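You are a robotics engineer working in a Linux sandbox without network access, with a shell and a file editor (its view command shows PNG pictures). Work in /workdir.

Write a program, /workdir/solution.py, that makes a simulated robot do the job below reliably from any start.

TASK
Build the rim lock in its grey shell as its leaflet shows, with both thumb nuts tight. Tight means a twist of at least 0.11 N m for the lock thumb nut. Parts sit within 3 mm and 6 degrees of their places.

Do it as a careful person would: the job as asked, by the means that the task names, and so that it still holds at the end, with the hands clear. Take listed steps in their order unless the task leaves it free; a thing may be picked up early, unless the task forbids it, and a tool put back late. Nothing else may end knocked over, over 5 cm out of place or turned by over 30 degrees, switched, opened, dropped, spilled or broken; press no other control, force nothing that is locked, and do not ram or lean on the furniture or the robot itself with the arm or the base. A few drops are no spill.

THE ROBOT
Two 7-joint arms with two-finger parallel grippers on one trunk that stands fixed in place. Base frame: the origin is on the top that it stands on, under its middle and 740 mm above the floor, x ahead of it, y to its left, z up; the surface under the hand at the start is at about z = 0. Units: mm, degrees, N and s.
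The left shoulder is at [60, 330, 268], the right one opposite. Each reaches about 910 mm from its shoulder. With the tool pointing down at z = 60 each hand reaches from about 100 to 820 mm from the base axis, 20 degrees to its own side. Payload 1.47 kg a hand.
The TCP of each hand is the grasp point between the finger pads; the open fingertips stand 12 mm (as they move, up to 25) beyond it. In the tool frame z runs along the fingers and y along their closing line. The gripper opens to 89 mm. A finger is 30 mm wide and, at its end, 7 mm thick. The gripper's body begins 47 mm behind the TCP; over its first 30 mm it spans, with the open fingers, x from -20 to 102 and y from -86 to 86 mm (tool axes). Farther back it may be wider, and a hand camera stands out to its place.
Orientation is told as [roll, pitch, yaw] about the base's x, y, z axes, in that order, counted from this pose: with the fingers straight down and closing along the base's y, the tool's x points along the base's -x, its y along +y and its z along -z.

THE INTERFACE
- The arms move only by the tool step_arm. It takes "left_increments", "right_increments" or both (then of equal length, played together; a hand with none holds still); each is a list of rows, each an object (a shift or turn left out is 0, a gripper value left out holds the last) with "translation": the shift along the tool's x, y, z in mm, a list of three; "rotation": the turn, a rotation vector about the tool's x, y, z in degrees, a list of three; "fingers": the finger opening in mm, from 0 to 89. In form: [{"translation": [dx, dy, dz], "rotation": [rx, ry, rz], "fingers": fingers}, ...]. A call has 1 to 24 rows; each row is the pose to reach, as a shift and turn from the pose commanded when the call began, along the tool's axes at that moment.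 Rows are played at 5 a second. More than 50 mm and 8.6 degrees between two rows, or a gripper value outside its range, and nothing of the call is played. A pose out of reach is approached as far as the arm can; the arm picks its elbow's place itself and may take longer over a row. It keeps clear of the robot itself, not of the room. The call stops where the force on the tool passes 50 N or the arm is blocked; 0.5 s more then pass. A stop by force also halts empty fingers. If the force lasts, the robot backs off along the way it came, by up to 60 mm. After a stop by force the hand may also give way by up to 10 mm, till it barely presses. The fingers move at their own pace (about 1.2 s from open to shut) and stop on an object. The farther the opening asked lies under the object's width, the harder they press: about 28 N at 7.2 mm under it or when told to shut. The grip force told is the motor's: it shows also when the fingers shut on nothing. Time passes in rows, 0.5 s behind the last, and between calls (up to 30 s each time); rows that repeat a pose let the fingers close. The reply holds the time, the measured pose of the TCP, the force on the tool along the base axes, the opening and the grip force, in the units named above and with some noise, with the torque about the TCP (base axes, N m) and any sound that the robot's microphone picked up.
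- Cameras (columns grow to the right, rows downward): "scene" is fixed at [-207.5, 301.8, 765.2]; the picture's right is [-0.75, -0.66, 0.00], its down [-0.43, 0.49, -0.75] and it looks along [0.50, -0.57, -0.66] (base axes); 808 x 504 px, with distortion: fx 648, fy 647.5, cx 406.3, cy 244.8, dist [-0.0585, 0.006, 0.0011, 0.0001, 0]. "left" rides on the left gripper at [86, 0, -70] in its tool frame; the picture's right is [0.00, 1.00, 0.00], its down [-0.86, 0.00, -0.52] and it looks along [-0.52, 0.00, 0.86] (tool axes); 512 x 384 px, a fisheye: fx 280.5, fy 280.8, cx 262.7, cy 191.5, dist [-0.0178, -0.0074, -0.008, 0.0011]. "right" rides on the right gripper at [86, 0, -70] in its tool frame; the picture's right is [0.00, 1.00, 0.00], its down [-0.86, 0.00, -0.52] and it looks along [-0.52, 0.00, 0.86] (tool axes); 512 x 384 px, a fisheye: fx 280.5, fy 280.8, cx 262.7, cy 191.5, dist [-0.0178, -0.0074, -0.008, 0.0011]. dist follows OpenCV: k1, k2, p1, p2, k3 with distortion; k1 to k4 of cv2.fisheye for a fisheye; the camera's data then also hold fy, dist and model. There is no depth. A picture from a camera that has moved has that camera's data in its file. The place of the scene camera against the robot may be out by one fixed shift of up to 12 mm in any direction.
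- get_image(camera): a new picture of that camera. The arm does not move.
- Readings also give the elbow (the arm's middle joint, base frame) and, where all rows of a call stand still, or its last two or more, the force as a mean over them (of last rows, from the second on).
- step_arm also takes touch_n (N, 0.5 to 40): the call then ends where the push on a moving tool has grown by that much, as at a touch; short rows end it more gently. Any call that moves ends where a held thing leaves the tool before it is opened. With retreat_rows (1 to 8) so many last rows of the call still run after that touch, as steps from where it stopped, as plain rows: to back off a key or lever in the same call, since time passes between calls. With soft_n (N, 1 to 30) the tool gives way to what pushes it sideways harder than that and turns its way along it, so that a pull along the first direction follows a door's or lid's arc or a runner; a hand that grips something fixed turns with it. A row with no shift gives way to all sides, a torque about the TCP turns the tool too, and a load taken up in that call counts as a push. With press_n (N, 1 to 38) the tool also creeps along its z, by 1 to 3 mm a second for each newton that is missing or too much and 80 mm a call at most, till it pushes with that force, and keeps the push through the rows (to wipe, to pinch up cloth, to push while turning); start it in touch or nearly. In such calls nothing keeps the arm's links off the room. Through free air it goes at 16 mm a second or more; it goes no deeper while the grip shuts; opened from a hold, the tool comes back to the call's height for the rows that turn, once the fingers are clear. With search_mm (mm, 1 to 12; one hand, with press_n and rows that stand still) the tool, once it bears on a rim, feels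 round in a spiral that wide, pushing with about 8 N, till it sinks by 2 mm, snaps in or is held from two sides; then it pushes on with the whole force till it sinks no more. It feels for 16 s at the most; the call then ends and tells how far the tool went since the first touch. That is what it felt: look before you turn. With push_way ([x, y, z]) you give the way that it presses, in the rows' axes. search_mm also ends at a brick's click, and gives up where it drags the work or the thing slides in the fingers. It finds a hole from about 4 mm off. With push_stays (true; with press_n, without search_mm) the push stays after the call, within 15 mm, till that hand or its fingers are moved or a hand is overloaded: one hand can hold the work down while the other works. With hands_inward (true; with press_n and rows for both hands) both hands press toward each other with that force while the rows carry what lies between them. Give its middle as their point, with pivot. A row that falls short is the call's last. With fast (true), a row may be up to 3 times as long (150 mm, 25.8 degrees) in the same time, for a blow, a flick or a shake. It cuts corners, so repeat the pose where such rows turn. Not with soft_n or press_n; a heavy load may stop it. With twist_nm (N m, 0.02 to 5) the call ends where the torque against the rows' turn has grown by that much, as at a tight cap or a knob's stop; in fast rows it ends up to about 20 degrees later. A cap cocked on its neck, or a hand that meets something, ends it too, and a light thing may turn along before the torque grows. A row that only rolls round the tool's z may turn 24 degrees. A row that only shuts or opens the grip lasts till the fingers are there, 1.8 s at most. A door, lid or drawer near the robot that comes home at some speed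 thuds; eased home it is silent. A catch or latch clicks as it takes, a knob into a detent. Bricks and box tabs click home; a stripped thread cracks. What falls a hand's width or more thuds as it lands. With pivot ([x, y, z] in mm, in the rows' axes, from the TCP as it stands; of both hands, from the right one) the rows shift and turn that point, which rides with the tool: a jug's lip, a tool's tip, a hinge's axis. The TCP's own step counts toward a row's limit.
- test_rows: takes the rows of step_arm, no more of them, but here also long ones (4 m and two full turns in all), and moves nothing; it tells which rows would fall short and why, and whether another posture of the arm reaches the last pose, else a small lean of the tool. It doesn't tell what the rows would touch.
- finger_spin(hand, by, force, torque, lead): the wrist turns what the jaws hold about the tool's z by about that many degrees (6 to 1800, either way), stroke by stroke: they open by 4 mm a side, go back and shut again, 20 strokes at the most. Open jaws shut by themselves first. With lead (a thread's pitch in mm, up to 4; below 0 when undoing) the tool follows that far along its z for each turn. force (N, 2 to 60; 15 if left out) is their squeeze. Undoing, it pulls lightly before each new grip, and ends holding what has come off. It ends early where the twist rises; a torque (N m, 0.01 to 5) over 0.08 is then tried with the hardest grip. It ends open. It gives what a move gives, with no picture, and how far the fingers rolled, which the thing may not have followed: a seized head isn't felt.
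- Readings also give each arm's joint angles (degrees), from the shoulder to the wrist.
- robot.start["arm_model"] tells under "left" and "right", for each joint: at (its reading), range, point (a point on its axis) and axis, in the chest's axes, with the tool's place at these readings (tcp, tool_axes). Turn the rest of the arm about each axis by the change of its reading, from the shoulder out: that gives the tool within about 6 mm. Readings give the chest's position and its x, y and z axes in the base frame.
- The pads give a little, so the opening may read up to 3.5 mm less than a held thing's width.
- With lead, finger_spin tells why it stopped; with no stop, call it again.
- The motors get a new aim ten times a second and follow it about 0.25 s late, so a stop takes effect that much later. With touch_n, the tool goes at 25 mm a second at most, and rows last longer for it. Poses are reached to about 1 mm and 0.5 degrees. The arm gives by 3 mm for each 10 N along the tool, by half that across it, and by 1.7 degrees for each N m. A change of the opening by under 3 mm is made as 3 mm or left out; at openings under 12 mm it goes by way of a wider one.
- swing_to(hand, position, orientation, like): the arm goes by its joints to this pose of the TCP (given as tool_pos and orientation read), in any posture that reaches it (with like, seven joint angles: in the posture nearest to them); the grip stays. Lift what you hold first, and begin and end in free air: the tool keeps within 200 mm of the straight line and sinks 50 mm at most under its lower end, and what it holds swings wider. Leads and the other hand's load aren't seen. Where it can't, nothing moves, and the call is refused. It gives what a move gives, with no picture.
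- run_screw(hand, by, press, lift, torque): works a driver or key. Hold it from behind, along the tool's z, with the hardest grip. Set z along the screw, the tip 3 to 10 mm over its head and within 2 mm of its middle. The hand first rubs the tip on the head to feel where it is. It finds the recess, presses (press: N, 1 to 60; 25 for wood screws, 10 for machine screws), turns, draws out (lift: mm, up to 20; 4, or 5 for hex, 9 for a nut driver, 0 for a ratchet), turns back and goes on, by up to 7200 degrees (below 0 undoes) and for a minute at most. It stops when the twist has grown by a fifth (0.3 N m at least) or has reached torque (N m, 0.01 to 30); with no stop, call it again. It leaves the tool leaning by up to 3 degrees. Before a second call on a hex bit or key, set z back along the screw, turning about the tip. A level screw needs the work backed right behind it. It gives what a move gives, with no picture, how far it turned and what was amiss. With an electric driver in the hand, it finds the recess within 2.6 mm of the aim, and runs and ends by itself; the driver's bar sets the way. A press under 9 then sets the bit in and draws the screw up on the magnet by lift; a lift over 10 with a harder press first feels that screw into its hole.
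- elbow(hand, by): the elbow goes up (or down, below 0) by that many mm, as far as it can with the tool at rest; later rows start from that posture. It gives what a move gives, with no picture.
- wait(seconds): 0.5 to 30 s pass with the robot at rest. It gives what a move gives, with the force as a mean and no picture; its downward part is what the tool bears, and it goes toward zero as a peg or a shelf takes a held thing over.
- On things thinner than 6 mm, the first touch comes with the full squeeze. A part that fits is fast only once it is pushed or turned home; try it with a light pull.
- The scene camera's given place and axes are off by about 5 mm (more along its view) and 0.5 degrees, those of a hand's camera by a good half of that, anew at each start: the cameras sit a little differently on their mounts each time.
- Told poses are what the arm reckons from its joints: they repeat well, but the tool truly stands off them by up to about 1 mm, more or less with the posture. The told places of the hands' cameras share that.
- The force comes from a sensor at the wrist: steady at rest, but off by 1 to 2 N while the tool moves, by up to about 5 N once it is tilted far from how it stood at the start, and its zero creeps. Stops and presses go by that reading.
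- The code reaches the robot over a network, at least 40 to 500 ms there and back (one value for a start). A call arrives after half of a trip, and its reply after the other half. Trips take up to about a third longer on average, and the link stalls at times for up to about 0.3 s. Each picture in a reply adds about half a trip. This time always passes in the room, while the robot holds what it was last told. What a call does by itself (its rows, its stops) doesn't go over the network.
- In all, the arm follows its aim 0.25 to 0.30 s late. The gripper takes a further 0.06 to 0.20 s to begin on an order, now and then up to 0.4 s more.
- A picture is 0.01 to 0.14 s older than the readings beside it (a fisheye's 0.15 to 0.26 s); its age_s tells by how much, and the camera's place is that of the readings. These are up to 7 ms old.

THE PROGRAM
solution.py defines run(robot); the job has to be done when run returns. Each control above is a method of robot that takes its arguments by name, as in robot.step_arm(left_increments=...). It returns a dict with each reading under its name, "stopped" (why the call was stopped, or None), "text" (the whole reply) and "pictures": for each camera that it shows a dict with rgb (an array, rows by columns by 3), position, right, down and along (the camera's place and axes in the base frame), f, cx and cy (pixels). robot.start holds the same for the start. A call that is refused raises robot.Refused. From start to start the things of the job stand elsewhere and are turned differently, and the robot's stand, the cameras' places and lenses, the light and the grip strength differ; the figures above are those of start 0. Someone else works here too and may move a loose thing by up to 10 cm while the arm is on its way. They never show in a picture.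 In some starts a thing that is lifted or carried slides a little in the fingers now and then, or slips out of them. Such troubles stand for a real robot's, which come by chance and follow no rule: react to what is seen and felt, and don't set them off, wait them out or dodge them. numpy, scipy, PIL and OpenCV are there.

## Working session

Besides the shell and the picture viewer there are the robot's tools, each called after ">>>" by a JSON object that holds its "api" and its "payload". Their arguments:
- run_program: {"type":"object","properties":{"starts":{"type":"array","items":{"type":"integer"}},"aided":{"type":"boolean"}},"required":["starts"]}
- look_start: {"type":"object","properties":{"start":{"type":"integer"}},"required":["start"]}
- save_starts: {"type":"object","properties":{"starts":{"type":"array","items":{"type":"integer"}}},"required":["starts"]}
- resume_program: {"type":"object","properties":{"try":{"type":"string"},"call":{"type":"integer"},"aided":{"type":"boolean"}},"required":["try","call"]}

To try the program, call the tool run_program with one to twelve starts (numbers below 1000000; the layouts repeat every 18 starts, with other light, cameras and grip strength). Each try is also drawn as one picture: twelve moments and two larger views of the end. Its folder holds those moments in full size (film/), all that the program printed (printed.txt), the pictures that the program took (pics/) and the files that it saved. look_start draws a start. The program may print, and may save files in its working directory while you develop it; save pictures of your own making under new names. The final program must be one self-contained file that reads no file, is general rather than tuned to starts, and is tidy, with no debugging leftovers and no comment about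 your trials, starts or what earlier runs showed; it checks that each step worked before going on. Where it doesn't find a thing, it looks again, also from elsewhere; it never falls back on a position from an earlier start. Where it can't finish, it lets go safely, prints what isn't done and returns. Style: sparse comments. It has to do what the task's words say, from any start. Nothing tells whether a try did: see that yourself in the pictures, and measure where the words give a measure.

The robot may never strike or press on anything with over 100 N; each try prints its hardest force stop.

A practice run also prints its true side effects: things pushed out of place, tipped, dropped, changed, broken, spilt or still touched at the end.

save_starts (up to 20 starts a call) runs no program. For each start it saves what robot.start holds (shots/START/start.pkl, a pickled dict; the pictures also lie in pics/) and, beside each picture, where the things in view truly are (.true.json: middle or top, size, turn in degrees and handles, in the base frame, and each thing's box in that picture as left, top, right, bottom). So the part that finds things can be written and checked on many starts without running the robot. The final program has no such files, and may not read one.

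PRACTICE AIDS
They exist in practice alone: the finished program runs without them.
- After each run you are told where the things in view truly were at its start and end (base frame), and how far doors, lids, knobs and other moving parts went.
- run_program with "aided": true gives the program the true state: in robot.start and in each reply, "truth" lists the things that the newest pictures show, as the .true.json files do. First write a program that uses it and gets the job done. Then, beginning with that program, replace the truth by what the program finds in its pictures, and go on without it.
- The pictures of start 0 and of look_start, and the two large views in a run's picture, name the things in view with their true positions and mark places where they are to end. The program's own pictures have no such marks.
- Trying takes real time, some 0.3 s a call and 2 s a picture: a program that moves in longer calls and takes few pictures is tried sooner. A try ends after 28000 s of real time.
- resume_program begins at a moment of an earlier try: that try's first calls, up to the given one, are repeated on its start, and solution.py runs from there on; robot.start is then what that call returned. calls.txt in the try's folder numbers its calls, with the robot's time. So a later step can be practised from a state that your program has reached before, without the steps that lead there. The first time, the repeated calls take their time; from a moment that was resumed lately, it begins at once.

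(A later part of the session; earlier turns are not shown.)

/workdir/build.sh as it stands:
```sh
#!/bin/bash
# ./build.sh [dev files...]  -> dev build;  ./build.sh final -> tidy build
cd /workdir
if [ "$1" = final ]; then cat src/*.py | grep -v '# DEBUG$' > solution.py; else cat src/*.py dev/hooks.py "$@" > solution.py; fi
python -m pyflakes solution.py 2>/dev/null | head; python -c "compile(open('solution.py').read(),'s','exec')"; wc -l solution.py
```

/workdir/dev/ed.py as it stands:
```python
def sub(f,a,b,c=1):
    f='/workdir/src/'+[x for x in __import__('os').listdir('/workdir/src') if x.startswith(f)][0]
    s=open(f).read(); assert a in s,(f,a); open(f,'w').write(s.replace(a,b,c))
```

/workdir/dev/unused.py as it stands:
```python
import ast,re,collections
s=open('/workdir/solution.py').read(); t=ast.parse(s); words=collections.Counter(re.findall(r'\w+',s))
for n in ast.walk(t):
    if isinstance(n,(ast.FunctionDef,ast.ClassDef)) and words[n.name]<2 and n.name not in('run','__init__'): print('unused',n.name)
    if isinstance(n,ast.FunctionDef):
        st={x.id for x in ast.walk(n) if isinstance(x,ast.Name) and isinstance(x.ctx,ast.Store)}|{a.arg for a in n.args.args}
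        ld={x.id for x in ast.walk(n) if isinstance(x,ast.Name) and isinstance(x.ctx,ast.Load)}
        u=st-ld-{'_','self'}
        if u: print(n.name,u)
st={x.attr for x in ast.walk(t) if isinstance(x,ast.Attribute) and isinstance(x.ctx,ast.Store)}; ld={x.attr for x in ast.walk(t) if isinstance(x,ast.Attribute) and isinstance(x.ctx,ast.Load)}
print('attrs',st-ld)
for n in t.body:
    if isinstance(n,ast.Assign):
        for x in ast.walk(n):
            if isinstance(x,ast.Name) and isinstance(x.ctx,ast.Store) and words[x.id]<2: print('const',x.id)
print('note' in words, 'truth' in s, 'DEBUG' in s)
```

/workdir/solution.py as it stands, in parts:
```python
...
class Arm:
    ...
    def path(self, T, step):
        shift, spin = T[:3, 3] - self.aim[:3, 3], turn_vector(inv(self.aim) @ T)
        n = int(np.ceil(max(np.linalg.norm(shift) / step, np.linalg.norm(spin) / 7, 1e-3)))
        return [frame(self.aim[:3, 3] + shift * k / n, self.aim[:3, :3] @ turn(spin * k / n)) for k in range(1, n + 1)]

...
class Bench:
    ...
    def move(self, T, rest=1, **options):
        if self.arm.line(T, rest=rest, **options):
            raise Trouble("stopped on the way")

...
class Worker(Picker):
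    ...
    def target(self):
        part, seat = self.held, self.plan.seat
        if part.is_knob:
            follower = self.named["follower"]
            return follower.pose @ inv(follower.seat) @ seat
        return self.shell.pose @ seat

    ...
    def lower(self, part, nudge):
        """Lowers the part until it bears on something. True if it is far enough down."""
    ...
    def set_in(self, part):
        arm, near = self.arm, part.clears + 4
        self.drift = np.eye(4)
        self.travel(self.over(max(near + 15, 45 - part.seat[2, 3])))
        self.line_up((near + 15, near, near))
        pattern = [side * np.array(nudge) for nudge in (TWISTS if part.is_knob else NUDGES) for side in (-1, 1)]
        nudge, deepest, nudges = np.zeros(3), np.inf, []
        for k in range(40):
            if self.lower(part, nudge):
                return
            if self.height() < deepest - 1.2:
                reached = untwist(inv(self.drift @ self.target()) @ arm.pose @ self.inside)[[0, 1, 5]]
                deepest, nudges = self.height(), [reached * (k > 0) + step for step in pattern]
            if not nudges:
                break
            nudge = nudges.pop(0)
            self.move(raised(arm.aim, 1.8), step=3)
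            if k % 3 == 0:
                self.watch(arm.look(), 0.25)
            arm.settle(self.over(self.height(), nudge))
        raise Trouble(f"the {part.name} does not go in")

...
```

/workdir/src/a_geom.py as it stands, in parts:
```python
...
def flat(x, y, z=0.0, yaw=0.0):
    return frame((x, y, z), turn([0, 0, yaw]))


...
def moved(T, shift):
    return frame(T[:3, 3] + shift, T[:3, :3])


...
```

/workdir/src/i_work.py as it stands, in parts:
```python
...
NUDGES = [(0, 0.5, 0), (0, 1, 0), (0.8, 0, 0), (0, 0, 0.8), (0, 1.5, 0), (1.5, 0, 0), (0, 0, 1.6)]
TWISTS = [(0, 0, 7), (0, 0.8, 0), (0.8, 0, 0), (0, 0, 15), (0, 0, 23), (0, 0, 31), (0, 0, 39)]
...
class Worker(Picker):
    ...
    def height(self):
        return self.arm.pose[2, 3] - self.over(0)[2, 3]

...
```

```bash
cd /workdir; for d in runs/02[678]_start*; do echo "$d: $(sed -n '/== knob/,$p' $d/notes.txt 2>/dev/null | grep -E 'down|check knob' | tail -3 | sed 's/  */ /g; s/\[#[0-9]* true \[[^]]*\]//; s/| est \[[^]]*\]/est/' | cut -c1-120 | tr '\n' '|')"; done; cat dev/lib.py | head -60
```

```text
runs/026_start40:  down (0 0 7) 28.22 (-5.57 -0.00) (-0.20 -0.10 -1.40)| down (0 0 7) -0.08 (-0.02 -0.20) (-0.50 -0.20 -0.30)| check knob (0.55 0.11 4.33) 1.69 (0.70 593)  yaw -88.0 tilt 0 est -4.2]|
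runs/026_start41:  down (0 0 0) -0.09 (0.59 0.37) (1.10 1.00 -0.70)| check knob (0.54 0.48 0.85) 1.69 (0.70 578)  yaw -1.0 tilt 0 est -0.9]|
runs/026_start42:  down (0 0 0) 23.69 (-5.48 -0.29) (2.10 0.20 -0.80)| down (0 0 0) -0.31 (0.98 0.04) (1.40 -0.60 1.60)| check knob (0.32 0.22 3.14) 1.72 (0.71 584)  yaw 1.0 tilt 0 est -86.9]|
runs/026_start43:  down (0 0 0) 0.03 (0.35 -0.30) (0.00 -1.10 0.50)| check knob (0.57 0.25 0.69) 1.80 (0.75 575)  yaw 90.0 tilt 0 est -90.5]|
runs/026_start44:  down (0 0 0) 13.60 (-2.77 0.26) (0.80 -0.80 -1.30)| down (0 0 0) -0.20 (0.73 0.68) (0.30 -0.60 0.70)| check knob (0.78 0.35 0.82) 1.78 (0.73 589)  yaw -179.0 tilt 0 est 89.5]|
runs/026_start45: 
runs/027_start46:  down (0.00 0.00 0.00) 12.65 (-3.12 0.08) (0.20 -0.50 -1.00)| down (0.00 0.00 0.00) -0.15 (-0.12 0.60) (-0.40 -0.50 0.20)| check knob (0.54 0.34 3.44) 1.45 (0.61 590)  yaw 177.0 tilt 0 est -3.4]|
runs/027_start47:  down (0.00 0.00 0.00) 0.20 (-0.19 0.02) (-0.10 -0.70 -0.50)| check knob (0.19 0.06 2.83) 1.72 (0.71 595)  yaw 177.0 tilt 0 est 87.3]|
runs/027_start48:  down (0.00 0.00 0.00) 28.43 (0.15 -0.14) (-0.50 0.00 -1.30)| down (0.00 0.00 0.00) 0.03 (0.35 -0.18) (-0.80 0.00 -0.10)| check knob (0.09 0.06 2.70) 1.71 (0.71 590)  yaw 86.0 tilt 0 est 177.4]|
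runs/027_start49:  down (0.00 0.00 0.00) -0.41 (0.08 0.35) (0.40 0.50 -0.30)| check knob (0.46 0.44 0.51) 1.72 (0.70 580)  yaw 92.0 tilt 0 est -0.0]|
runs/027_start50:  down (0.00 0.00 0.00) 0.33 (-0.21 0.35) (-0.30 -0.10 1.40)| check knob (0.49 0.53 2.05) 1.70 (0.70 587)  yaw -91.0 tilt 0 est -2.3]|
runs/027_start51:  down (0.00 0.00 0.00) -0.55 (-0.01 -0.13) (-0.40 0.10 1.20)| check knob (0.29 0.40 2.03) 1.65 (0.68 602)  yaw 89.0 tilt 0 est 1.8]|
runs/028_start52:  put down (248.21 -613.70) 73.52 0.61| down (0.00 0.00 0.00) 1.05 (0.31 0.26 -0.05)| check knob (0.51 0.26 3.47) 1.58 (0.65 589)  yaw -3.0 tilt 0 est -3.6]|
runs/028_start53: 
runs/028_start54: 
runs/028_start55:  down (0.00 0.00 0.00) -0.09 (0.48 -0.15 -0.05)| check knob (0.43 0.07 1.68) 1.71 (0.70 584)  yaw -89.0 tilt 0 est -1.7]|
runs/028_start56:  down (0.00 0.00 0.00) 28.34 (-0.07 0.18 0.08)| down (0.00 0.00 0.00) 0.24 (-0.77 0.52 0.07)| check knob (0.90 0.47 0.86) 1.82 (0.74 568)  yaw -178.0 tilt 0 est 89.3]|
runs/028_start57:  down (0.00 0.00 0.00) 0.39 (-0.28 0.56 0.06)| check knob (1.07 0.39 2.73) 1.53 (0.64 593)  yaw -89.0 tilt 0 est 87.0]|
import glob,pickle,json,sys,time
for _f in sorted(glob.glob('/workdir/src/*.py')): exec(compile(open(_f).read(),_f,'exec'))
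from geo import save,tile,grid
np.set_printoptions(precision=2,suppress=True,linewidth=160)
def raw_log(run):
    f=open((glob.glob(f'/workdir/runs/{run}/log.pkl') or glob.glob(f'/workdir/runs/{run}*/log.pkl'))[0],'rb'); L=[]
    while True:
        try: x=pickle.load(f)
        except (EOFError,pickle.UnpicklingError): return L
        L+=x if isinstance(x,list) else [x]
class Lazy(dict):
    def __missing__(l,k):
        l[k]=View(l['pic'],l['mounts'][l['hand']],frame(l['p'],l['R']),l['w']); return l[k]
def load(run,mounts=None):
    L=raw_log(run)
    mounts=mounts or {'left':np.zeros(6),'right':np.zeros(6)}
    return [Lazy(l,mounts=mounts) for l in L],mounts
def draw(view,things,z=3,crop=True,g=0.7,size=None,others=()):
    pts=[]
    for i,(s,T) in enumerate(things):
        _,P,uv,n=view.edges(s,T,[t for j,t in enumerate(things) if j!=i]+list(others)); pts.append(uv)
    allp=np.vstack(pts); h,w=view.rgb.shape[:2]
    x0,y0,x1,y1=0,0,w,h
    if crop and len(allp):
        x0,y0=np.maximum(allp.min(0)-12,0).astype(int); x1,y1=np.minimum(allp.max(0)+12,(w,h)).astype(int)
    if size: z=size/max(x1-x0,y1-y0)
    im=cv2.resize((255*(view.rgb[y0:y1,x0:x1]/255.)**g).astype(np.uint8),None,fx=z,fy=z,interpolation=cv2.INTER_CUBIC)
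    cols=[(255,0,255),(0,255,255),(255,0,0),(0,255,0),(0,0,255),(255,255,0)]
    for i,uv in enumerate(pts):
        for u,v in (uv-(x0,y0)+0.5)*z-0.5: cv2.circle(im,(int(round(u)),int(round(v))),1,cols[i%6],-1)
    return im
def fitdims(make,prm,free,sets,reaches=(4,3,2,2,1.5,1.5),psig=(5,5,0.0,0,0,5)):
    """sets: list of [T, views]; per-view slack is free"""
    prm=dict(prm); counts=[]; orig=Shape.count
    def rec(self,l): counts.append(orig(self,l)); return counts[-1]
    Shape.count=rec; make(**prm)
    def build(p):
        it=iter(counts); Shape.count=lambda self,l: next(it); s=make(**p); return s
    views=[v for _,vs in sets for v in vs]; nf=len(free); p0=dict(prm)
    sigma=np.r_[[3.]*nf,list(psig)*len(sets),([0.25]*3+[0.04]*3)*len(views)]
    for reach in reaches:
        s=build(prm); ds=[build({**prm,k:prm[k]+0.01}) for k in free]; rows=[];offs=[];ws=[]; i=0
        for j,(T,vs) in enumerate(sets):
            for v in vs:
                idx,P,uv,n=v.edges(s,T)
                if len(P):
                    off,st=v.nearest_edges(uv,n,reach); pull=v.pull(P,uv,n); J=np.zeros((len(P),len(sigma))); eye=apply(inv(T),v.eye)
                    for k,d in enumerate(ds):
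                        e=d.edges(eye)[0]
                        if len(e)==len(s.edges(eye)[0]): J[:,k]=np.sum((apply(T,e[idx])-P)/0.01*pull,1)
                    J[:,nf+6*j:nf+6*j+6]=motion_rows(P,pull,T); o=nf+6*len(sets)+6*i; J[:,o:o+6]=-motion_rows(P,pull,v.pose)
                    rows.append(J);offs.append(off);ws.append(edge_weight(st))
                i+=1
        state=np.r_[[prm[k]-p0[k] for k in free],np.zeros(6*len(sets)),np.concatenate([v.slack for v in views])]
        st=robust_step(np.vstack(rows),np.concatenate(offs),np.concatenate(ws),state,sigma,reach/2)
        for k,key in enumerate(free): prm[key]+=st[k]
        for j in range(len(sets)): sets[j][0]=sets[j][0]@twist(st[nf+6*j:nf+6*j+6])
        for i,v in enumerate(views): o=nf+6*len(sets)+6*i; v.slack+=st[o:o+6]
    Shape.count=orig
    print({k:round(float(prm[k]),2) for k in free})
```

```bash
cd /workdir; cp -r src bak/src_1600; cat > /tmp/e.py <<'EOF'
import sys; sys.path.insert(0,'dev')
from ed import sub
sub('i_','''            follower = self.named["follower"]
            return follower.pose @ inv(follower.seat) @ seat
''','''            follower = self.named["follower"]
            return moved(self.shell.pose @ seat, (follower.pose - self.shell.pose @ follower.seat)[:3, 3] * (1, 1, 0))
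''')
sub('i_','''            if self.lower(part, nudge):
                return
''','''            if self.lower(part, nudge):
                if part.is_knob and 3 < abs(nudge[2]) < 10:
                    self.move(arm.aim @ self.inside @ flat(0, 0, 0, -0.7 * nudge[2]) @ inv(self.inside), rest=2)
                return
''')
EOF
python3 /tmp/e.py; grep -n "def moved" -A4 src/a_geom.py; grep -n "def move(" -A14 src/*.py | cut -c1-160; ./build.sh
```

```text
65:def moved(T, shift):
66-    return frame(T[:3, 3] + shift, T[:3, :3])
67-
68-
69-def raised(T, dz):
src/f_bench.py:145:    def move(self, T, rest=1, **options):
src/f_bench.py-146-        if self.arm.line(T, rest=rest, **options):
src/f_bench.py-147-            raise Trouble("stopped on the way")
src/f_bench.py-148-
src/f_bench.py-149-    def views_from(self, poses):
src/f_bench.py-150-        """Views from those of the poses that the hand can get to."""
src/f_bench.py-151-        for T in poses:
src/f_bench.py-152-            try:
src/f_bench.py-153-                self.travel(T)
src/f_bench.py-154-            except NoWay:
src/f_bench.py-155-                continue
src/f_bench.py-156-            yield self.arm.look()
src/f_bench.py-157-
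src/f_bench.py-158-    def viewpoints(self, point, distance, slant, spin, avoid=()):
src/f_bench.py-159-        """Reachable poses that show the point from well clear of everything, best first; spin is the wrist turn wanted."""
2276 solution.py
```

>>> {"api": "run_program", "payload": {"starts": [59,60], "aided": true}}

```text
start 59: the program ran to its end; ended at 1387 s after 815 calls; force stops 0; side effects: none; picture: runs/032_start59/film.png
truly, at the start (base frame, mm): dead bolt middle [371.0, 168.0, 9.0], turned 15.0 degrees; brass lock lever middle [120.0, 31.0, 18.0], turned 2.0 degrees; black lock lever middle [132.0, -37.0, 18.0], turned 10.0 degrees; copper lock lever middle [130.0, -85.0, 18.0], turned 0.0 degrees; latch bolt middle [66.0, 132.0, 9.0], turned -30.0 degrees; lock follower middle [187.0, 165.0, 10.0], turned 61.0 degrees; latch spring middle [577.0, -140.0, 5.0], turned -166.0 degrees; lock cover middle [670.0, 76.0, 15.0], turned 56.0 degrees; door knob middle [355.0, -182.0, 38.0], turned 29.0 degrees; lock thumb nut middle [509.0, 42.0, 7.0], turned -141.0 degrees; lock thumb nut middle [459.0, -65.0, 7.0], turned 122.0 degrees; rim lock leaflet middle [363.0, 320.0, 133.0], turned 2.0 degrees
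truly, at the end (base frame, mm): dead bolt middle [319.0, 22.0, 31.0], turned 0.0 degrees; latch bolt middle [323.0, 79.0, 31.0], turned 0.0 degrees; lock follower middle [362.0, 61.0, 32.0], turned 2.0 degrees; latch spring middle [405.0, 84.0, 27.0], turned 179.0 degrees; lock cover middle [351.0, 51.0, 50.0], turned 0.0 degrees; door knob middle [363.0, 54.0, 64.0], turned 2.0 degrees; lock thumb nut middle [408.0, 22.0, 52.0], turned -152.0 degrees; lock thumb nut middle [310.0, 53.0, 52.0], turned 144.0 degrees; rim lock leaflet middle [363.0, 320.0, 133.0], turned 2.0 degrees
the latch spring is not between the fingers; trying again
The lock is built and both thumb nuts are tight.

start 60: the program ran to its end; ended at 1603 s after 762 calls; force stops 0; side effects: none; picture: runs/032_start60/film.png
truly, at the start (base frame, mm): dead bolt middle [82.0, -156.0, 9.0], turned 68.0 degrees; brass lock lever middle [327.0, -130.0, 18.0], turned -83.0 degrees; black lock lever middle [273.0, -127.0, 18.0], turned -93.0 degrees; copper lock lever middle [215.0, -130.0, 18.0], turned -90.0 degrees; latch bolt middle [388.0, -12.0, 9.0], turned 176.0 degrees; lock follower middle [210.0, -205.0, 10.0], turned -109.0 degrees; latch spring middle [452.0, -322.0, 5.0], turned 83.0 degrees; lock cover middle [359.0, -634.0, 18.0], turned 38.0 degrees; door knob middle [231.0, -351.0, 38.0], turned 84.0 degrees; lock thumb nut middle [224.0, -408.0, 7.0], turned -86.0 degrees; lock thumb nut middle [241.0, -461.0, 7.0], turned -9.0 degrees; brass cover plate middle [390.0, 215.0, 20.0], turned -90.0 degrees; yellow dimmer knob middle [225.0, 186.0, 17.0], turned -90.0 degrees; rim lock leaflet middle [602.0, -324.0, 133.0], turned -85.0 degrees; blue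 dimmer knob middle [225.0, 238.0, 17.0], turned -90.0 degrees
truly, at the end (base frame, mm): dead bolt middle [322.0, -320.0, 31.0], turned -90.0 degrees; brass lock lever middle [321.0, -343.0, 27.0], turned -89.0 degrees; black lock lever middle [322.0, -343.0, 30.0], turned -90.0 degrees; copper lock lever middle [322.0, -343.0, 33.0], turned -89.0 degrees; latch bolt middle [379.0, -323.0, 31.0], turned -90.0 degrees; lock follower middle [360.0, -364.0, 32.0], turned -105.0 degrees; latch spring middle [383.0, -407.0, 27.0], turned -90.0 degrees; lock cover middle [351.0, -350.0, 50.0], turned -90.0 degrees; door knob middle [354.0, -362.0, 64.0], turned -16.0 degrees; lock thumb nut middle [322.0, -408.0, 52.0], turned -60.0 degrees; lock thumb nut middle [353.0, -310.0, 52.0], turned 14.0 degrees; rim lock leaflet middle [602.0, -324.0, 133.0], turned -85.0 degrees
The lock is built and both thumb nuts are tight.
```

```bash
cd /workdir; for s in 59 60; do echo "=== $s"; grep -h 'check follower' runs/032_start$s/notes.txt | cut -c1-160; sed -n '/== knob/,/== nut/p' runs/032_start$s/notes.txt | cut -c1-170 | head -70; done
```

```text
=== 59
  check follower (1.86 0.86 3.74) 1.18 (0.72 339) [#104 true [362.0, 61.0, 32.0] yaw 2.0 tilt 9 | est [361.2  62.4  33.2] 3.4]
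  check follower (1.65 1.00 4.91) 1.23 (0.75 339) [#104 true [362.0, 61.0, 32.0] yaw 2.0 tilt 9 | est [361.2  62.2  33.3] 3.9]
  check follower (0.58 0.06 0.36) 1.39 (0.80 340) [#132 true [362.0, 60.0, 32.0] yaw 1.0 tilt 0 | est [362.5  60.7  32.2] -0.4]
  check follower (0.60 0.08 0.44) 1.40 (0.80 340) [#132 true [362.0, 60.0, 32.0] yaw 1.0 tilt 0 | est [362.5  60.7  32.2] -0.4]
== knob 1321.60 169
  recognise ((1.80 354.97 -181.42 0.78) (0.18 453.03 -57.46 0.47))
    spindle 16 [#170 true [355.0, -182.0, 38.0] yaw 29.0 tilt 0 | est [ 355.  -181.4   38.3] 31.0]
    spindle -10 [#170 true [355.0, -182.0, 38.0] yaw 29.0 tilt 0 | est [ 355.  -181.4   38.3] 21.0]
  plan (0 0 0) 0.00 cost 0.25 span 46.80 opening 56.80 seat True
  pick 1.78 [#171 true [355.0, -182.0, 38.0] yaw 29.0 tilt 0 | est [ 355.  -181.4   38.3] 21.0]
    spindle 2 [#171 true [355.0, -182.0, 38.0] yaw 29.0 tilt 0 | est [ 354.7 -181.2   38.3] 23.0]
  width 46.50
    spindle 4 [#172 true [355.0, -182.0, 38.0] yaw 29.0 tilt 1 | est [ 355.5 -181.6   38.3] 27.0]
  gripped 0.55 [#172 d [-0.5 -0.4 -0.3] dyaw 2 tilt 1/0.0]
  carried 15 (-13.14 0.31 13.80 -0.02 -3.16 0.02 2.27)
    in hand 0 0.56 0.56 (-0.28 0.28 -0.01 0.07 0.04 0.02) False [#173 d [ 0.8 -0.8 -0.7] dyaw 1 tilt 1/0.3]
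    spindle 0 [#173 true [363.0, 54.0, 114.0] yaw 1.0 tilt 1 | est [362.2  54.8 114.7] -0.3]
    shell (-0.01 0.22 -0.00 0.00 0.00 0.01) (0.90 152)
    in hand 0 0.67 0.67 (-0.27 0.18 -0.02 0.22 0.04 -0.03) False [#174 d [ 0.1  0.  -0.9] dyaw 2 tilt 0/0.2]
    spindle 0 [#174 true [363.0, 54.0, 99.0] yaw 2.0 tilt 0 | est [362.9  54.   99.9] 0.2]
    shell (0.04 0.03 0.00 0.00 0.00 0.01) (0.92 142)
  down (0.00 0.00 0.00) -0.28 (0.43 0.63 0.22)
  check knob (1.00 0.42 0.13) 1.79 (0.76 576) [#178 true [363.0, 54.0, 64.0] yaw 2.0 tilt 0 | est [362.9  54.5  64. ] -0.0]
!! The lock is built and both thumb nuts are tight.
=== 60
  check follower (0.65 0.01 1.99) 1.13 (0.70 340) [#113 true [360.0, -363.0, 32.0] yaw -90.0 tilt 0 | est [ 360.4 -362.8   32. ] -92.0]
  check follower (0.74 0.06 2.53) 1.14 (0.70 340) [#113 true [360.0, -363.0, 32.0] yaw -90.0 tilt 0 | est [ 360.4 -362.9   31.9] -92.4]
== knob 1498.80 151
  recognise ((1.76 231.26 -351.16 0.52) (-0.13 152.00 -397.16 0.12))
    spindle -16 [#152 true [231.0, -351.0, 38.0] yaw 84.0 tilt 0 | est [ 231.3 -351.2   38. ] -16.0]
    spindle 4 [#152 true [231.0, -351.0, 38.0] yaw 84.0 tilt 0 | est [ 231.3 -351.2   38. ] -12.0]
  plan (0 -12 0) 12.00 cost 3.37 span 46.80 opening 56.80 seat True
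  pick 1.64 [#153 true [231.0, -351.0, 38.0] yaw 84.0 tilt 0 | est [ 231.3 -351.2   38. ] -12.0]
    spindle 8 [#153 true [231.0, -351.0, 38.0] yaw 84.0 tilt 0 | est [ 231.6 -351.2   38. ] -4.0]
  width 45.90
    spindle 0 [#154 true [231.0, -352.0, 38.0] yaw 84.0 tilt 0 | est [ 231.8 -351.6   38. ] -4.0]
  gripped 0.67 [#154 d [-0.8 -0.4  0. ] dyaw 88 tilt 0/0.0]
  carried 15 (-3.45 0.16 3.40 -0.24 1.23 0.25 -0.90)
    in hand 0 0.59 0.59 (-0.01 0.02 0.02 0.10 0.01 -0.06) False [#155 d [-0.4  0.3 -0.8] dyaw 88 tilt 0/0.2]
    spindle 2 [#155 true [353.0, -363.0, 114.0] yaw -2.0 tilt 0 | est [ 353.4 -363.3  114.8] -88.2]
    shell (0.03 -0.04 0.00 0.00 0.00 0.01) (0.71 224)
    in hand 0 0.59 0.59 (0.01 0.05 0.01 0.03 0.02 -0.01) False [#156 d [-1.   0.1 -0.7] dyaw 87 tilt 0/0.1]
    spindle -2 [#156 true [353.0, -363.0, 99.0] yaw -3.0 tilt 0 | est [ 354.  -363.1   99.7] -91.9]
    shell (0.10 0.19 0.00 0.00 0.00 0.01) (0.71 227)
  down (0.00 0.00 0.00) 21.35 (-0.07 0.62 0.17)
  down (0.00 0.00 0.00) 6.45 (-0.25 0.40 0.15)
    in hand 0 0.45 0.45 (0.24 0.07 -0.00 0.06 -0.04 -0.02) False [#157 d [-0.2  0.9 -0.2] dyaw 88 tilt 1/0.3]
  down (0.00 0.00 -7.00) 3.75 (-0.39 0.55 -6.81)
  down (0.00 0.00 -7.00) 3.45 (-0.69 0.15 -6.91)
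  down (-0.69 0.15 -13.91) 5.65 (-0.87 -0.22 -13.55)
  down (-0.69 0.15 -13.91) 0.15 (-0.46 0.04 -14.15)
  check knob (0.42 0.37 0.51) 1.68 (0.70 599) [#161 true [354.0, -362.0, 64.0] yaw -16.0 tilt 0 | est [ 353.9 -361.8   63.8] -90.1]
!! The lock is built and both thumb nuts are tight.
```

```bash
cd /workdir; cat > /tmp/e.py <<'EOF'
import sys; sys.path.insert(0,'dev')
from ed import sub
sub('i_','''        pattern = [side * np.array(nudge) for nudge in (TWISTS if part.is_knob else NUDGES) for side in (-1, 1)]
''','')
sub('i_','''                deepest, nudges = self.height(), [reached * (k > 0) + step for step in pattern]
''','''                # Twisting a spindle that has entered the follower would turn the follower along.
                steps = TWISTS if part.is_knob and 11 < self.height() < 18.5 else NUDGES
                deepest, nudges = self.height(), [reached * (k > 0) + side * np.array(step) for step in steps for side in (-1, 1)]
''')
sub('i_','''if part.is_knob and 3 < abs(nudge[2]) < 10:''','''if part.is_knob and 2 < abs(nudge[2]) < 11:''')
EOF
python3 /tmp/e.py; sed -n '/def set_in/,/def tighten/p' src/i_work.py; ./build.sh; grep -h -A14 '== knob' runs/030_start5/notes.txt | tail -3 | cut -c1-150; for d in runs/029_start* runs/030_start*; do echo "$d: $(sed -n '/== knob/,$p' $d/notes.txt 2>/dev/null | grep -E '  down' | sed 's/  */ /g' | cut -c1-45 | tr '\n' '|' | cut -c1-400)"; done
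```

```text
    def set_in(self, part):
        arm, near = self.arm, part.clears + 4
        self.drift = np.eye(4)
        self.travel(self.over(max(near + 15, 45 - part.seat[2, 3])))
        self.line_up((near + 15, near, near))
        nudge, deepest, nudges = np.zeros(3), np.inf, []
        for k in range(40):
            if self.lower(part, nudge):
                if part.is_knob and 2 < abs(nudge[2]) < 11:
                    self.move(arm.aim @ self.inside @ flat(0, 0, 0, -0.7 * nudge[2]) @ inv(self.inside), rest=2)
                return
            if self.height() < deepest - 1.2:
                reached = untwist(inv(self.drift @ self.target()) @ arm.pose @ self.inside)[[0, 1, 5]]
                # Twisting a spindle that has entered the follower would turn the follower along.
                steps = TWISTS if part.is_knob and 11 < self.height() < 18.5 else NUDGES
                deepest, nudges = self.height(), [reached * (k > 0) + side * np.array(step) for step in steps for side in (-1, 1)]
            if not nudges:
                break
            nudge = nudges.pop(0)
            self.move(raised(arm.aim, 1.8), step=3)
            if k % 3 == 0:
                self.watch(arm.look(), 0.25)
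            arm.settle(self.over(self.height(), nudge))
        raise Trouble(f"the {part.name} does not go in")

    def tighten(self, nut):
2277 solution.py
STATE 2 knob 2054.90 253
!! drop; trying again
  recognise ((-0.10 395.96 69.34 -0.14) (-0.28 357.58 86.14 -0.25))
runs/029_start0: 
runs/029_start1: 
runs/029_start14: 
runs/029_start2: 
runs/029_start3:  down (0.00 0.00 0.00) 17.41 (0.46 -0.51 -0.4| down (0.00 0.00 0.00) -0.39 (0.70 0.13 0.00)|
runs/029_start4: 
runs/030_start12: 
runs/030_start16: 
runs/030_start2: 
runs/030_start5:  down (0.00 0.00 0.00) 13.32 (-0.29 0.08 0.17| down (0.00 0.00 0.00) 13.32 (-0.28 -0.02 0.1| down (0.00 0.00 -7.00) 13.42 (-0.31 0.12 -7.| down (0.00 0.00 -7.00) 13.32 (-0.61 0.10 -7.| down (0.00 0.00 7.00) 12.92 (0.27 0.10 6.93)| down (0.00 0.00 7.00) 13.12 (-0.14 -0.24 6.8| down (-0.00 -0.80 0.00) 13.32 (-0.27 -0.37 0| down (-0.00 -0.80 0.00) 13.12 (-0.14 -0.40 0| down (0.00 0.80 0.00) 13.02 (-0
runs/030_start7: 
runs/030_start9: 
```

```bash
cd /workdir; sed -i 's/11 < self.height() < 18.5/11 < self.height() < 16/' src/i_work.py; sed -n '/== knob/,$p' runs/030_start5/notes.txt | grep -E 'down|spindle|check|!!|width' | cut -c1-130 | tail -44; grep 'check follower' runs/030_start5/notes.txt | cut -c1-170 | tail -2
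```

```text
  down (-0.48 0.62 -38.03) 11.42 (-1.30 1.10 -38.26)
  down (-0.48 0.62 -38.03) 11.32 (-0.29 1.22 -38.26)
  down (-0.48 0.62 -8.03) 10.52 (-0.77 0.62 -8.07)
  down (-0.48 0.62 -8.03) 10.12 (-0.61 0.75 -8.24)
  down (-0.61 0.75 -15.24) 10.52 (-0.94 1.44 -15.40)
  down (-0.61 0.75 -15.24) 10.22 (-0.97 1.37 -14.99)
  down (-0.61 0.75 -1.24) 10.22 (-1.08 0.20 -1.30)
  down (-0.61 0.75 -1.24) 10.22 (-1.06 -0.10 -1.26)
  down (-0.61 -0.05 -8.24) 10.02 (-1.30 0.29 -8.76)
  down (-0.61 -0.05 -8.24) 10.02 (-0.32 -0.27 -8.16)
  down (-0.61 1.55 -8.24) 9.52 (-1.45 1.99 -8.70)
  down (-0.61 1.55 -8.24) 9.22 (-0.95 1.45 -8.43)
  down (-1.41 0.75 -8.24) 9.52 (-1.47 1.03 -8.50)
  down (-1.41 0.75 -8.24) 9.32 (-1.25 0.76 -8.00)
  down (0.19 0.75 -8.24) 8.72 (-0.02 1.21 -8.46)
  down (0.19 0.75 -8.24) 8.72 (0.30 0.70 -8.40)
  down (0.30 0.70 -15.40) 8.92 (0.51 0.46 -15.67)
  down (0.30 0.70 -15.40) 8.62 (0.40 0.26 -15.57)
  down (0.30 0.70 -1.40) 8.32 (-0.15 1.01 -1.66)
  down (0.30 0.70 -1.40) 8.42 (-0.56 0.71 -1.66)
  down (0.30 -0.10 -8.40) 8.32 (-0.11 -0.04 -8.40)
  down (0.30 -0.10 -8.40) 8.02 (-0.32 -0.24 -8.30)
  down (0.30 1.50 -8.40) 7.92 (-0.75 1.55 -8.40)
  down (0.30 1.50 -8.40) 7.52 (-0.50 1.39 -8.86)
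  down (-0.50 0.70 -8.40) 7.22 (-0.67 1.55 -8.30)
  down (-0.50 0.70 -8.40) 6.92 (-0.58 1.00 -8.36)
  down (-0.58 1.00 -15.36) 6.62 (-0.87 1.31 -15.40)
  down (-0.58 1.00 -15.36) 6.02 (-0.72 1.86 -15.36)
  down (-0.58 1.00 -1.36) 5.12 (-1.35 1.69 -1.56)
  down (-0.58 1.00 -1.36) 4.02 (-0.86 0.70 -1.63)
  down (-0.86 0.70 -8.63) 3.62 (-1.42 0.73 -8.56)
  down (-0.86 0.70 -8.63) 3.02 (-0.85 0.36 -8.66)
  down (-0.86 0.70 5.37) 2.22 (-1.66 1.12 5.47)
  check knob (9.58 2.72 1.23) 0.72 (0.25 597) [#278 true [381.0, 61.0, 67.0] yaw 59.0 tilt 60 | est [358.5  62.4  61.1] -91.3]
  width 46.80
    spindle 42 [#286 true [381.0, 61.0, 67.0] yaw 59.0 tilt 60 | est [381.8  61.2  68.1] 109.4]
    spindle 0 [#287 true [361.0, 55.0, 114.0] yaw 1.0 tilt 1 | est [362.5  54.8 114.9] 88.7]
    spindle 0 [#288 true [360.0, 55.0, 99.0] yaw 1.0 tilt 1 | est [361.4  53.9  99. ] 88.7]
    spindle 2 [#289 true [361.0, 55.0, 99.0] yaw 2.0 tilt 1 | est [362.1  53.8  99.5] 91.1]
  down (0.00 0.00 0.00) 24.87 (0.24 -0.48 0.11)
  down (0.00 0.00 0.00) -0.13 (0.14 -0.53 0.03)
  check knob (0.12 0.27 1.23) 1.79 (0.75 581) [#293 true [362.0, 54.0, 64.0] yaw 0.0 tilt 0 | est [362.5  53.8  63.6] 88.7]
!! Defeat('done')
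!! The lock is built and both thumb nuts are tight.
  check follower (0.43 0.15 1.23) 1.30 (0.76 339) [#209 true [362.0, 61.0, 32.0] yaw 0.0 tilt 0 | est [362.9  60.5  31.8] -1.3]
  check follower (0.44 0.13 1.35) 1.30 (0.76 339) [#209 true [362.0, 61.0, 32.0] yaw 0.0 tilt 0 | est [362.9  60.4  31.8] -1.3]
```

```bash
cd /workdir; cat > /tmp/e.py <<'EOF'
import sys; sys.path.insert(0,'dev')
from ed import sub
sub('i_','''                    self.move(arm.aim @ self.inside @ flat(0, 0, 0, -0.7 * nudge[2]) @ inv(self.inside), rest=2)
''','''                    self.square_up(nudge[2])
''')
sub('i_','''    def set_in(self, part):
''','''    def square_up(self, angle):
        """Takes back the twist that got the knob in, going a little past for the play in the follower."""
        knob = self.arm.aim @ self.inside
        for back in (angle + 3 * np.sign(angle), angle):
            self.move(knob @ flat(0, 0, 0, -back) @ inv(self.inside), rest=2)

    def set_in(self, part):
''')
EOF
python3 /tmp/e.py; ./build.sh final; python3 dev/unused.py | tail -5
```

```text
2203 solution.py
attrs set()
False False False
```

>>> {"api": "run_program", "payload": {"starts": [64,65,66,67,68,69]}}

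```text
start 64: the program ran to its end; ended at 1359 s after 709 calls; force stops 0; side effects: none; picture: runs/033_start64/film.png
truly, at the start (base frame, mm): dead bolt middle [195.0, -155.0, 9.0], turned 15.0 degrees; brass lock lever middle [323.0, -25.0, 18.0], turned -87.0 degrees; black lock lever middle [260.0, -23.0, 18.0], turned -93.0 degrees; copper lock lever middle [215.0, -30.0, 18.0], turned -90.0 degrees; latch bolt middle [489.0, 67.0, 9.0], turned 164.0 degrees; lock follower middle [234.0, -277.0, 10.0], turned 144.0 degrees; latch spring middle [352.0, -395.0, 5.0], turned 111.0 degrees; lock cover middle [404.0, -499.0, 20.0], turned -175.0 degrees; door knob middle [219.0, -337.0, 38.0], turned 177.0 degrees; lock thumb nut middle [159.0, -390.0, 7.0], turned -61.0 degrees; lock thumb nut middle [114.0, -233.0, 7.0], turned -39.0 degrees; rim lock leaflet middle [619.0, -252.0, 133.0], turned -91.0 degrees
truly, at the end (base frame, mm): dead bolt middle [322.0, -219.0, 31.0], turned -90.0 degrees; brass lock lever middle [322.0, -244.0, 27.0], turned -91.0 degrees; black lock lever middle [352.0, -255.0, 29.0], turned -92.0 degrees; copper lock lever middle [215.0, -30.0, 18.0], turned -90.0 degrees; latch bolt middle [489.0, 67.0, 9.0], turned 164.0 degrees; lock follower middle [234.0, -277.0, 10.0], turned 144.0 degrees; latch spring middle [352.0, -395.0, 5.0], turned 111.0 degrees; lock cover middle [404.0, -499.0, 20.0], turned -175.0 degrees; door knob middle [219.0, -337.0, 38.0], turned 177.0 degrees; lock thumb nut middle [159.0, -390.0, 7.0], turned -61.0 degrees; lock thumb nut middle [114.0, -233.0, 7.0], turned -39.0 degrees; black dimmer knob middle [225.0, 390.0, 17.0], turned -90.0 degrees; rim lock leaflet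 middle [619.0, -252.0, 133.0], turned -91.0 degrees
the black lever has slipped out; trying again
Stopping: the black lever is not to be found.
Not in place: black lever, copper lever, latch bolt, latch spring, follower, cover, first thumb nut, second thumb nut, knob.

start 65: the program ran to its end; ended at 2433 s after 1229 calls; force stops 0; side effects: none; picture: runs/033_start65/film.png
truly, at the start (base frame, mm): dead bolt middle [189.0, -214.0, 9.0], turned 156.0 degrees; brass lock lever middle [328.0, -24.0, 18.0], turned -91.0 degrees; black lock lever middle [261.0, -30.0, 18.0], turned -94.0 degrees; copper lock lever middle [215.0, -30.0, 18.0], turned -90.0 degrees; latch bolt middle [342.0, 102.0, 9.0], turned 135.0 degrees; lock follower middle [144.0, -424.0, 10.0], turned 87.0 degrees; latch spring middle [142.0, -102.0, 5.0], turned 19.0 degrees; lock cover middle [389.0, -416.0, 17.0], turned 1.0 degrees; door knob middle [360.0, -583.0, 38.0], turned 120.0 degrees; lock thumb nut middle [175.0, -323.0, 7.0], turned -51.0 degrees; lock thumb nut middle [308.0, -516.0, 7.0], turned 122.0 degrees; rim lock leaflet middle [604.0, -202.0, 133.0], turned -85.0 degrees
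truly, at the end (base frame, mm): dead bolt middle [322.0, -219.0, 31.0], turned -90.0 degrees; brass lock lever middle [321.0, -243.0, 27.0], turned -87.0 degrees; black lock lever middle [322.0, -243.0, 30.0], turned -90.0 degrees; copper lock lever middle [322.0, -243.0, 33.0], turned -89.0 degrees; latch bolt middle [379.0, -223.0, 31.0], turned -90.0 degrees; lock follower middle [361.0, -262.0, 32.0], turned -90.0 degrees; latch spring middle [383.0, -306.0, 27.0], turned 90.0 degrees; lock cover middle [350.0, -250.0, 50.0], turned -90.0 degrees; door knob middle [355.0, -262.0, 64.0], turned -177.0 degrees; lock thumb nut middle [353.0, -210.0, 52.0], turned -43.0 degrees; lock thumb nut middle [322.0, -308.0, 52.0], turned 148.0 degrees; rim lock leaflet middle [604.0, -202.0, 133.0], turned -85.0 degrees; black dimmer knob middle [225.0, 390.0, 17.0], turned -90.0 degrees
stopped on the way; trying again
stopped on the way; trying again
stopped on the way; trying again
stopped on the way; trying again
The lock is built and both thumb nuts are tight.

start 66: the program ran to its end; ended at 1630 s after 988 calls; force stops 0; side effects: none; picture: runs/033_start66/film.png
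truly, at the start (base frame, mm): dead bolt middle [267.0, 97.0, 9.0], turned -151.0 degrees; brass lock lever middle [325.0, -30.0, 18.0], turned -90.0 degrees; black lock lever middle [271.0, -23.0, 18.0], turned -84.0 degrees; copper lock lever middle [215.0, -30.0, 18.0], turned -90.0 degrees; latch bolt middle [394.0, -23.0, 9.0], turned 75.0 degrees; lock follower middle [150.0, -94.0, 10.0], turned -138.0 degrees; lock cover middle [394.0, -571.0, 16.0], turned 128.0 degrees; door knob middle [187.0, -641.0, 38.0], turned -62.0 degrees; lock thumb nut middle [122.0, -233.0, 7.0], turned 97.0 degrees; lock thumb nut middle [199.0, -282.0, 7.0], turned -25.0 degrees; rim lock leaflet middle [619.0, -250.0, 133.0], turned -90.0 degrees
truly, at the end (base frame, mm): dead bolt middle [322.0, -220.0, 31.0], turned -90.0 degrees; brass lock lever middle [321.0, -244.0, 27.0], turned -88.0 degrees; black lock lever middle [321.0, -243.0, 30.0], turned -90.0 degrees; copper lock lever middle [322.0, -243.0, 33.0], turned -89.0 degrees; latch bolt middle [379.0, -223.0, 31.0], turned -90.0 degrees; lock follower middle [361.0, -262.0, 32.0], turned -88.0 degrees; lock cover middle [351.0, -250.0, 50.0], turned -90.0 degrees; door knob middle [354.0, -262.0, 64.0], turned 3.0 degrees; lock thumb nut middle [353.0, -210.0, 52.0], turned 56.0 degrees; lock thumb nut middle [322.0, -308.0, 52.0], turned -91.0 degrees; rim lock leaflet middle [619.0, -250.0, 133.0], turned -90.0 degrees; black dimmer knob middle [225.0, 390.0, 17.0], turned -90.0 degrees
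the dead bolt is no longer where it was; trying again
stopped on the way; trying again
The lock is built and both thumb nuts are tight.

start 67: the program ran to its end; ended at 1443 s after 760 calls; force stops 0; side effects: none; picture: runs/033_start67/film.png
truly, at the start (base frame, mm): dead bolt middle [497.0, 11.0, 9.0], turned 6.0 degrees; brass lock lever middle [322.0, -134.0, 18.0], turned -83.0 degrees; black lock lever middle [261.0, -133.0, 18.0], turned -95.0 degrees; copper lock lever middle [208.0, -132.0, 18.0], turned -88.0 degrees; latch bolt middle [443.0, -142.0, 9.0], turned -136.0 degrees; lock follower middle [227.0, -342.0, 10.0], turned 103.0 degrees; latch spring middle [306.0, -543.0, 5.0], turned 40.0 degrees; lock cover middle [415.0, -671.0, 8.0], turned 3.0 degrees; door knob middle [191.0, -241.0, 38.0], turned 132.0 degrees; lock thumb nut middle [112.0, -446.0, 7.0], turned 149.0 degrees; lock thumb nut middle [477.0, -517.0, 7.0], turned -63.0 degrees; brass cover plate middle [390.0, 215.0, 20.0], turned -90.0 degrees; rim lock leaflet middle [614.0, -339.0, 133.0], turned -90.0 degrees; yellow dimmer knob middle [225.0, 186.0, 17.0], turned -90.0 degrees
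truly, at the end (base frame, mm): dead bolt middle [322.0, -320.0, 31.0], turned -90.0 degrees; brass lock lever middle [322.0, -343.0, 27.0], turned -88.0 degrees; black lock lever middle [322.0, -343.0, 30.0], turned -91.0 degrees; copper lock lever middle [322.0, -343.0, 33.0], turned -89.0 degrees; latch bolt middle [379.0, -323.0, 31.0], turned -90.0 degrees; lock follower middle [361.0, -362.0, 32.0], turned -90.0 degrees; latch spring middle [383.0, -406.0, 27.0], turned -90.0 degrees; lock cover middle [350.0, -350.0, 50.0], turned -90.0 degrees; door knob middle [354.0, -362.0, 64.0], turned 89.0 degrees; lock thumb nut middle [322.0, -408.0, 52.0], turned 166.0 degrees; lock thumb nut middle [353.0, -310.0, 52.0], turned -31.0 degrees; rim lock leaflet middle [614.0, -339.0, 133.0], turned -90.0 degrees
no clear way; trying again
The lock is built and both thumb nuts are tight.

start 68: the program ran to its end; ended at 1296 s after 718 calls; force stops 0; side effects: none; picture: runs/033_start68/film.png
truly, at the start (base frame, mm): dead bolt middle [392.0, -113.0, 9.0], turned -76.0 degrees; brass lock lever middle [334.0, -120.0, 18.0], turned -90.0 degrees; black lock lever middle [278.0, -135.0, 18.0], turned -97.0 degrees; copper lock lever middle [223.0, -129.0, 18.0], turned -75.0 degrees; latch bolt middle [639.0, -129.0, 9.0], turned 75.0 degrees; lock follower middle [463.0, -175.0, 10.0], turned -142.0 degrees; latch spring middle [231.0, -321.0, 5.0], turned 89.0 degrees; lock cover middle [128.0, -548.0, 8.0], turned -85.0 degrees; door knob middle [189.0, -411.0, 38.0], turned -44.0 degrees; lock thumb nut middle [322.0, -486.0, 7.0], turned 4.0 degrees; lock thumb nut middle [217.0, -313.0, 9.0], turned 70.0 degrees; brass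 cover plate middle [390.0, 215.0, 20.0], turned -90.0 degrees; yellow dimmer knob middle [225.0, 186.0, 17.0], turned -90.0 degrees
truly, at the end (base frame, mm): dead bolt middle [322.0, -319.0, 31.0], turned -90.0 degrees; brass lock lever middle [321.0, -343.0, 27.0], turned -90.0 degrees; black lock lever middle [322.0, -343.0, 30.0], turned -90.0 degrees; copper lock lever middle [322.0, -343.0, 33.0], turned -89.0 degrees; latch bolt middle [379.0, -323.0, 31.0], turned -90.0 degrees; lock follower middle [360.0, -362.0, 32.0], turned -91.0 degrees; latch spring middle [383.0, -405.0, 27.0], turned 90.0 degrees; lock cover middle [350.0, -350.0, 50.0], turned -89.0 degrees; door knob middle [354.0, -362.0, 64.0], turned -93.0 degrees; lock thumb nut middle [353.0, -310.0, 52.0], turned 64.0 degrees; lock thumb nut middle [322.0, -408.0, 52.0], turned 42.0 degrees; rim lock leaflet middle [576.0, -431.0, 133.0], turned -92.0 degrees
The lock is built and both thumb nuts are tight.

start 69: the program ran to its end; ended at 1270 s after 727 calls; force stops 0; side effects: none; picture: runs/033_start69/film.png
truly, at the start (base frame, mm): dead bolt middle [451.0, -81.0, 9.0], turned 38.0 degrees; brass lock lever middle [322.0, -128.0, 18.0], turned -90.0 degrees; black lock lever middle [269.0, -127.0, 18.0], turned -84.0 degrees; copper lock lever middle [212.0, -138.0, 18.0], turned -85.0 degrees; latch bolt middle [422.0, -204.0, 9.0], turned -171.0 degrees; lock follower middle [472.0, -399.0, 10.0], turned -22.0 degrees; latch spring middle [98.0, -152.0, 5.0], turned -44.0 degrees; lock cover middle [425.0, -535.0, 20.0], turned -70.0 degrees; door knob middle [155.0, -486.0, 38.0], turned 80.0 degrees; lock thumb nut middle [244.0, -478.0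, 7.0], turned -157.0 degrees; lock thumb nut middle [232.0, -342.0, 7.0], turned 122.0 degrees; brass cover plate middle [390.0, 215.0, 20.0], turned -90.0 degrees; yellow dimmer knob middle [225.0, 186.0, 17.0], turned -90.0 degrees; rim lock leaflet middle [619.0, -350.0, 133.0], turned -90.0 degrees; blue dimmer knob middle [225.0, 238.0, 17.0], turned -90.0 degrees
truly, at the end (base frame, mm): dead bolt middle [322.0, -319.0, 31.0], turned -90.0 degrees; brass lock lever middle [322.0, -344.0, 27.0], turned -90.0 degrees; black lock lever middle [323.0, -343.0, 30.0], turned -90.0 degrees; copper lock lever middle [322.0, -343.0, 33.0], turned -89.0 degrees; latch bolt middle [379.0, -323.0, 31.0], turned -90.0 degrees; lock follower middle [361.0, -362.0, 32.0], turned -90.0 degrees; latch spring middle [384.0, -406.0, 27.0], turned -90.0 degrees; lock cover middle [350.0, -350.0, 50.0], turned -90.0 degrees; door knob middle [354.0, -362.0, 64.0], turned 90.0 degrees; lock thumb nut middle [353.0, -310.0, 52.0], turned -137.0 degrees; lock thumb nut middle [322.0, -408.0, 52.0], turned 87.0 degrees; rim lock leaflet middle [619.0, -350.0, 133.0], turned -90.0 degrees
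the first thumb nut is no longer where it was; trying again
The lock is built and both thumb nuts are tight.
```

```bash
cd /workdir; ls runs/033_start64/pics | wc -l; grep -n -B3 -A3 -i "slip" runs/033_start64/calls.txt | head; grep -c . runs/033_start64/calls.txt; ls runs/033_start64/pics | head -100 | tr '\n' ' ' | cut -c1-1500
```

```text
408
709
000_left.json 000_left.png 000_right.json 000_right.png 000_scene.json 000_scene.png 009_right.json 009_right.png 013_right.json 013_right.png 016_right.json 016_right.png 020_right.json 020_right.png 024_right.json 024_right.png 027_right.json 027_right.png 031_right.json 031_right.png 035_right.json 035_right.png 038_right.json 038_right.png 043_right.json 043_right.png 047_right.json 047_right.png 051_right.json 051_right.png 054_right.json 054_right.png 058_right.json 058_right.png 062_right.json 062_right.png 065_right.json 065_right.png 069_right.json 069_right.png 073_right.json 073_right.png 077_right.json 077_right.png 080_right.json 080_right.png 091_right.json 091_right.png 095_right.json 095_right.png 098_right.json 098_right.png 102_right.json 102_right.png 105_right.json 105_right.png 109_right.json 109_right.png 112_right.json 112_right.png 116_right.json 116_right.png 120_right.json 120_right.png 123_right.json 123_right.png 127_right.json 127_right.png 137_right.json 137_right.png 142_right.json 142_right.png 156_right.json 156_right.png 160_right.json 160_right.png 163_right.json 163_right.png 173_right.json 173_right.png 183_right.json 183_right.png 186_right.json 186_right.png 189_right.json 189_right.png 198_right.json 198_right.png 209_right.json 209_right.png 212_right.json 212_right.png 216_right.json 216_right.png 219_right.json 219_right.png 222_right.json 222_right.png 226_right.json 226_right.png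 
```

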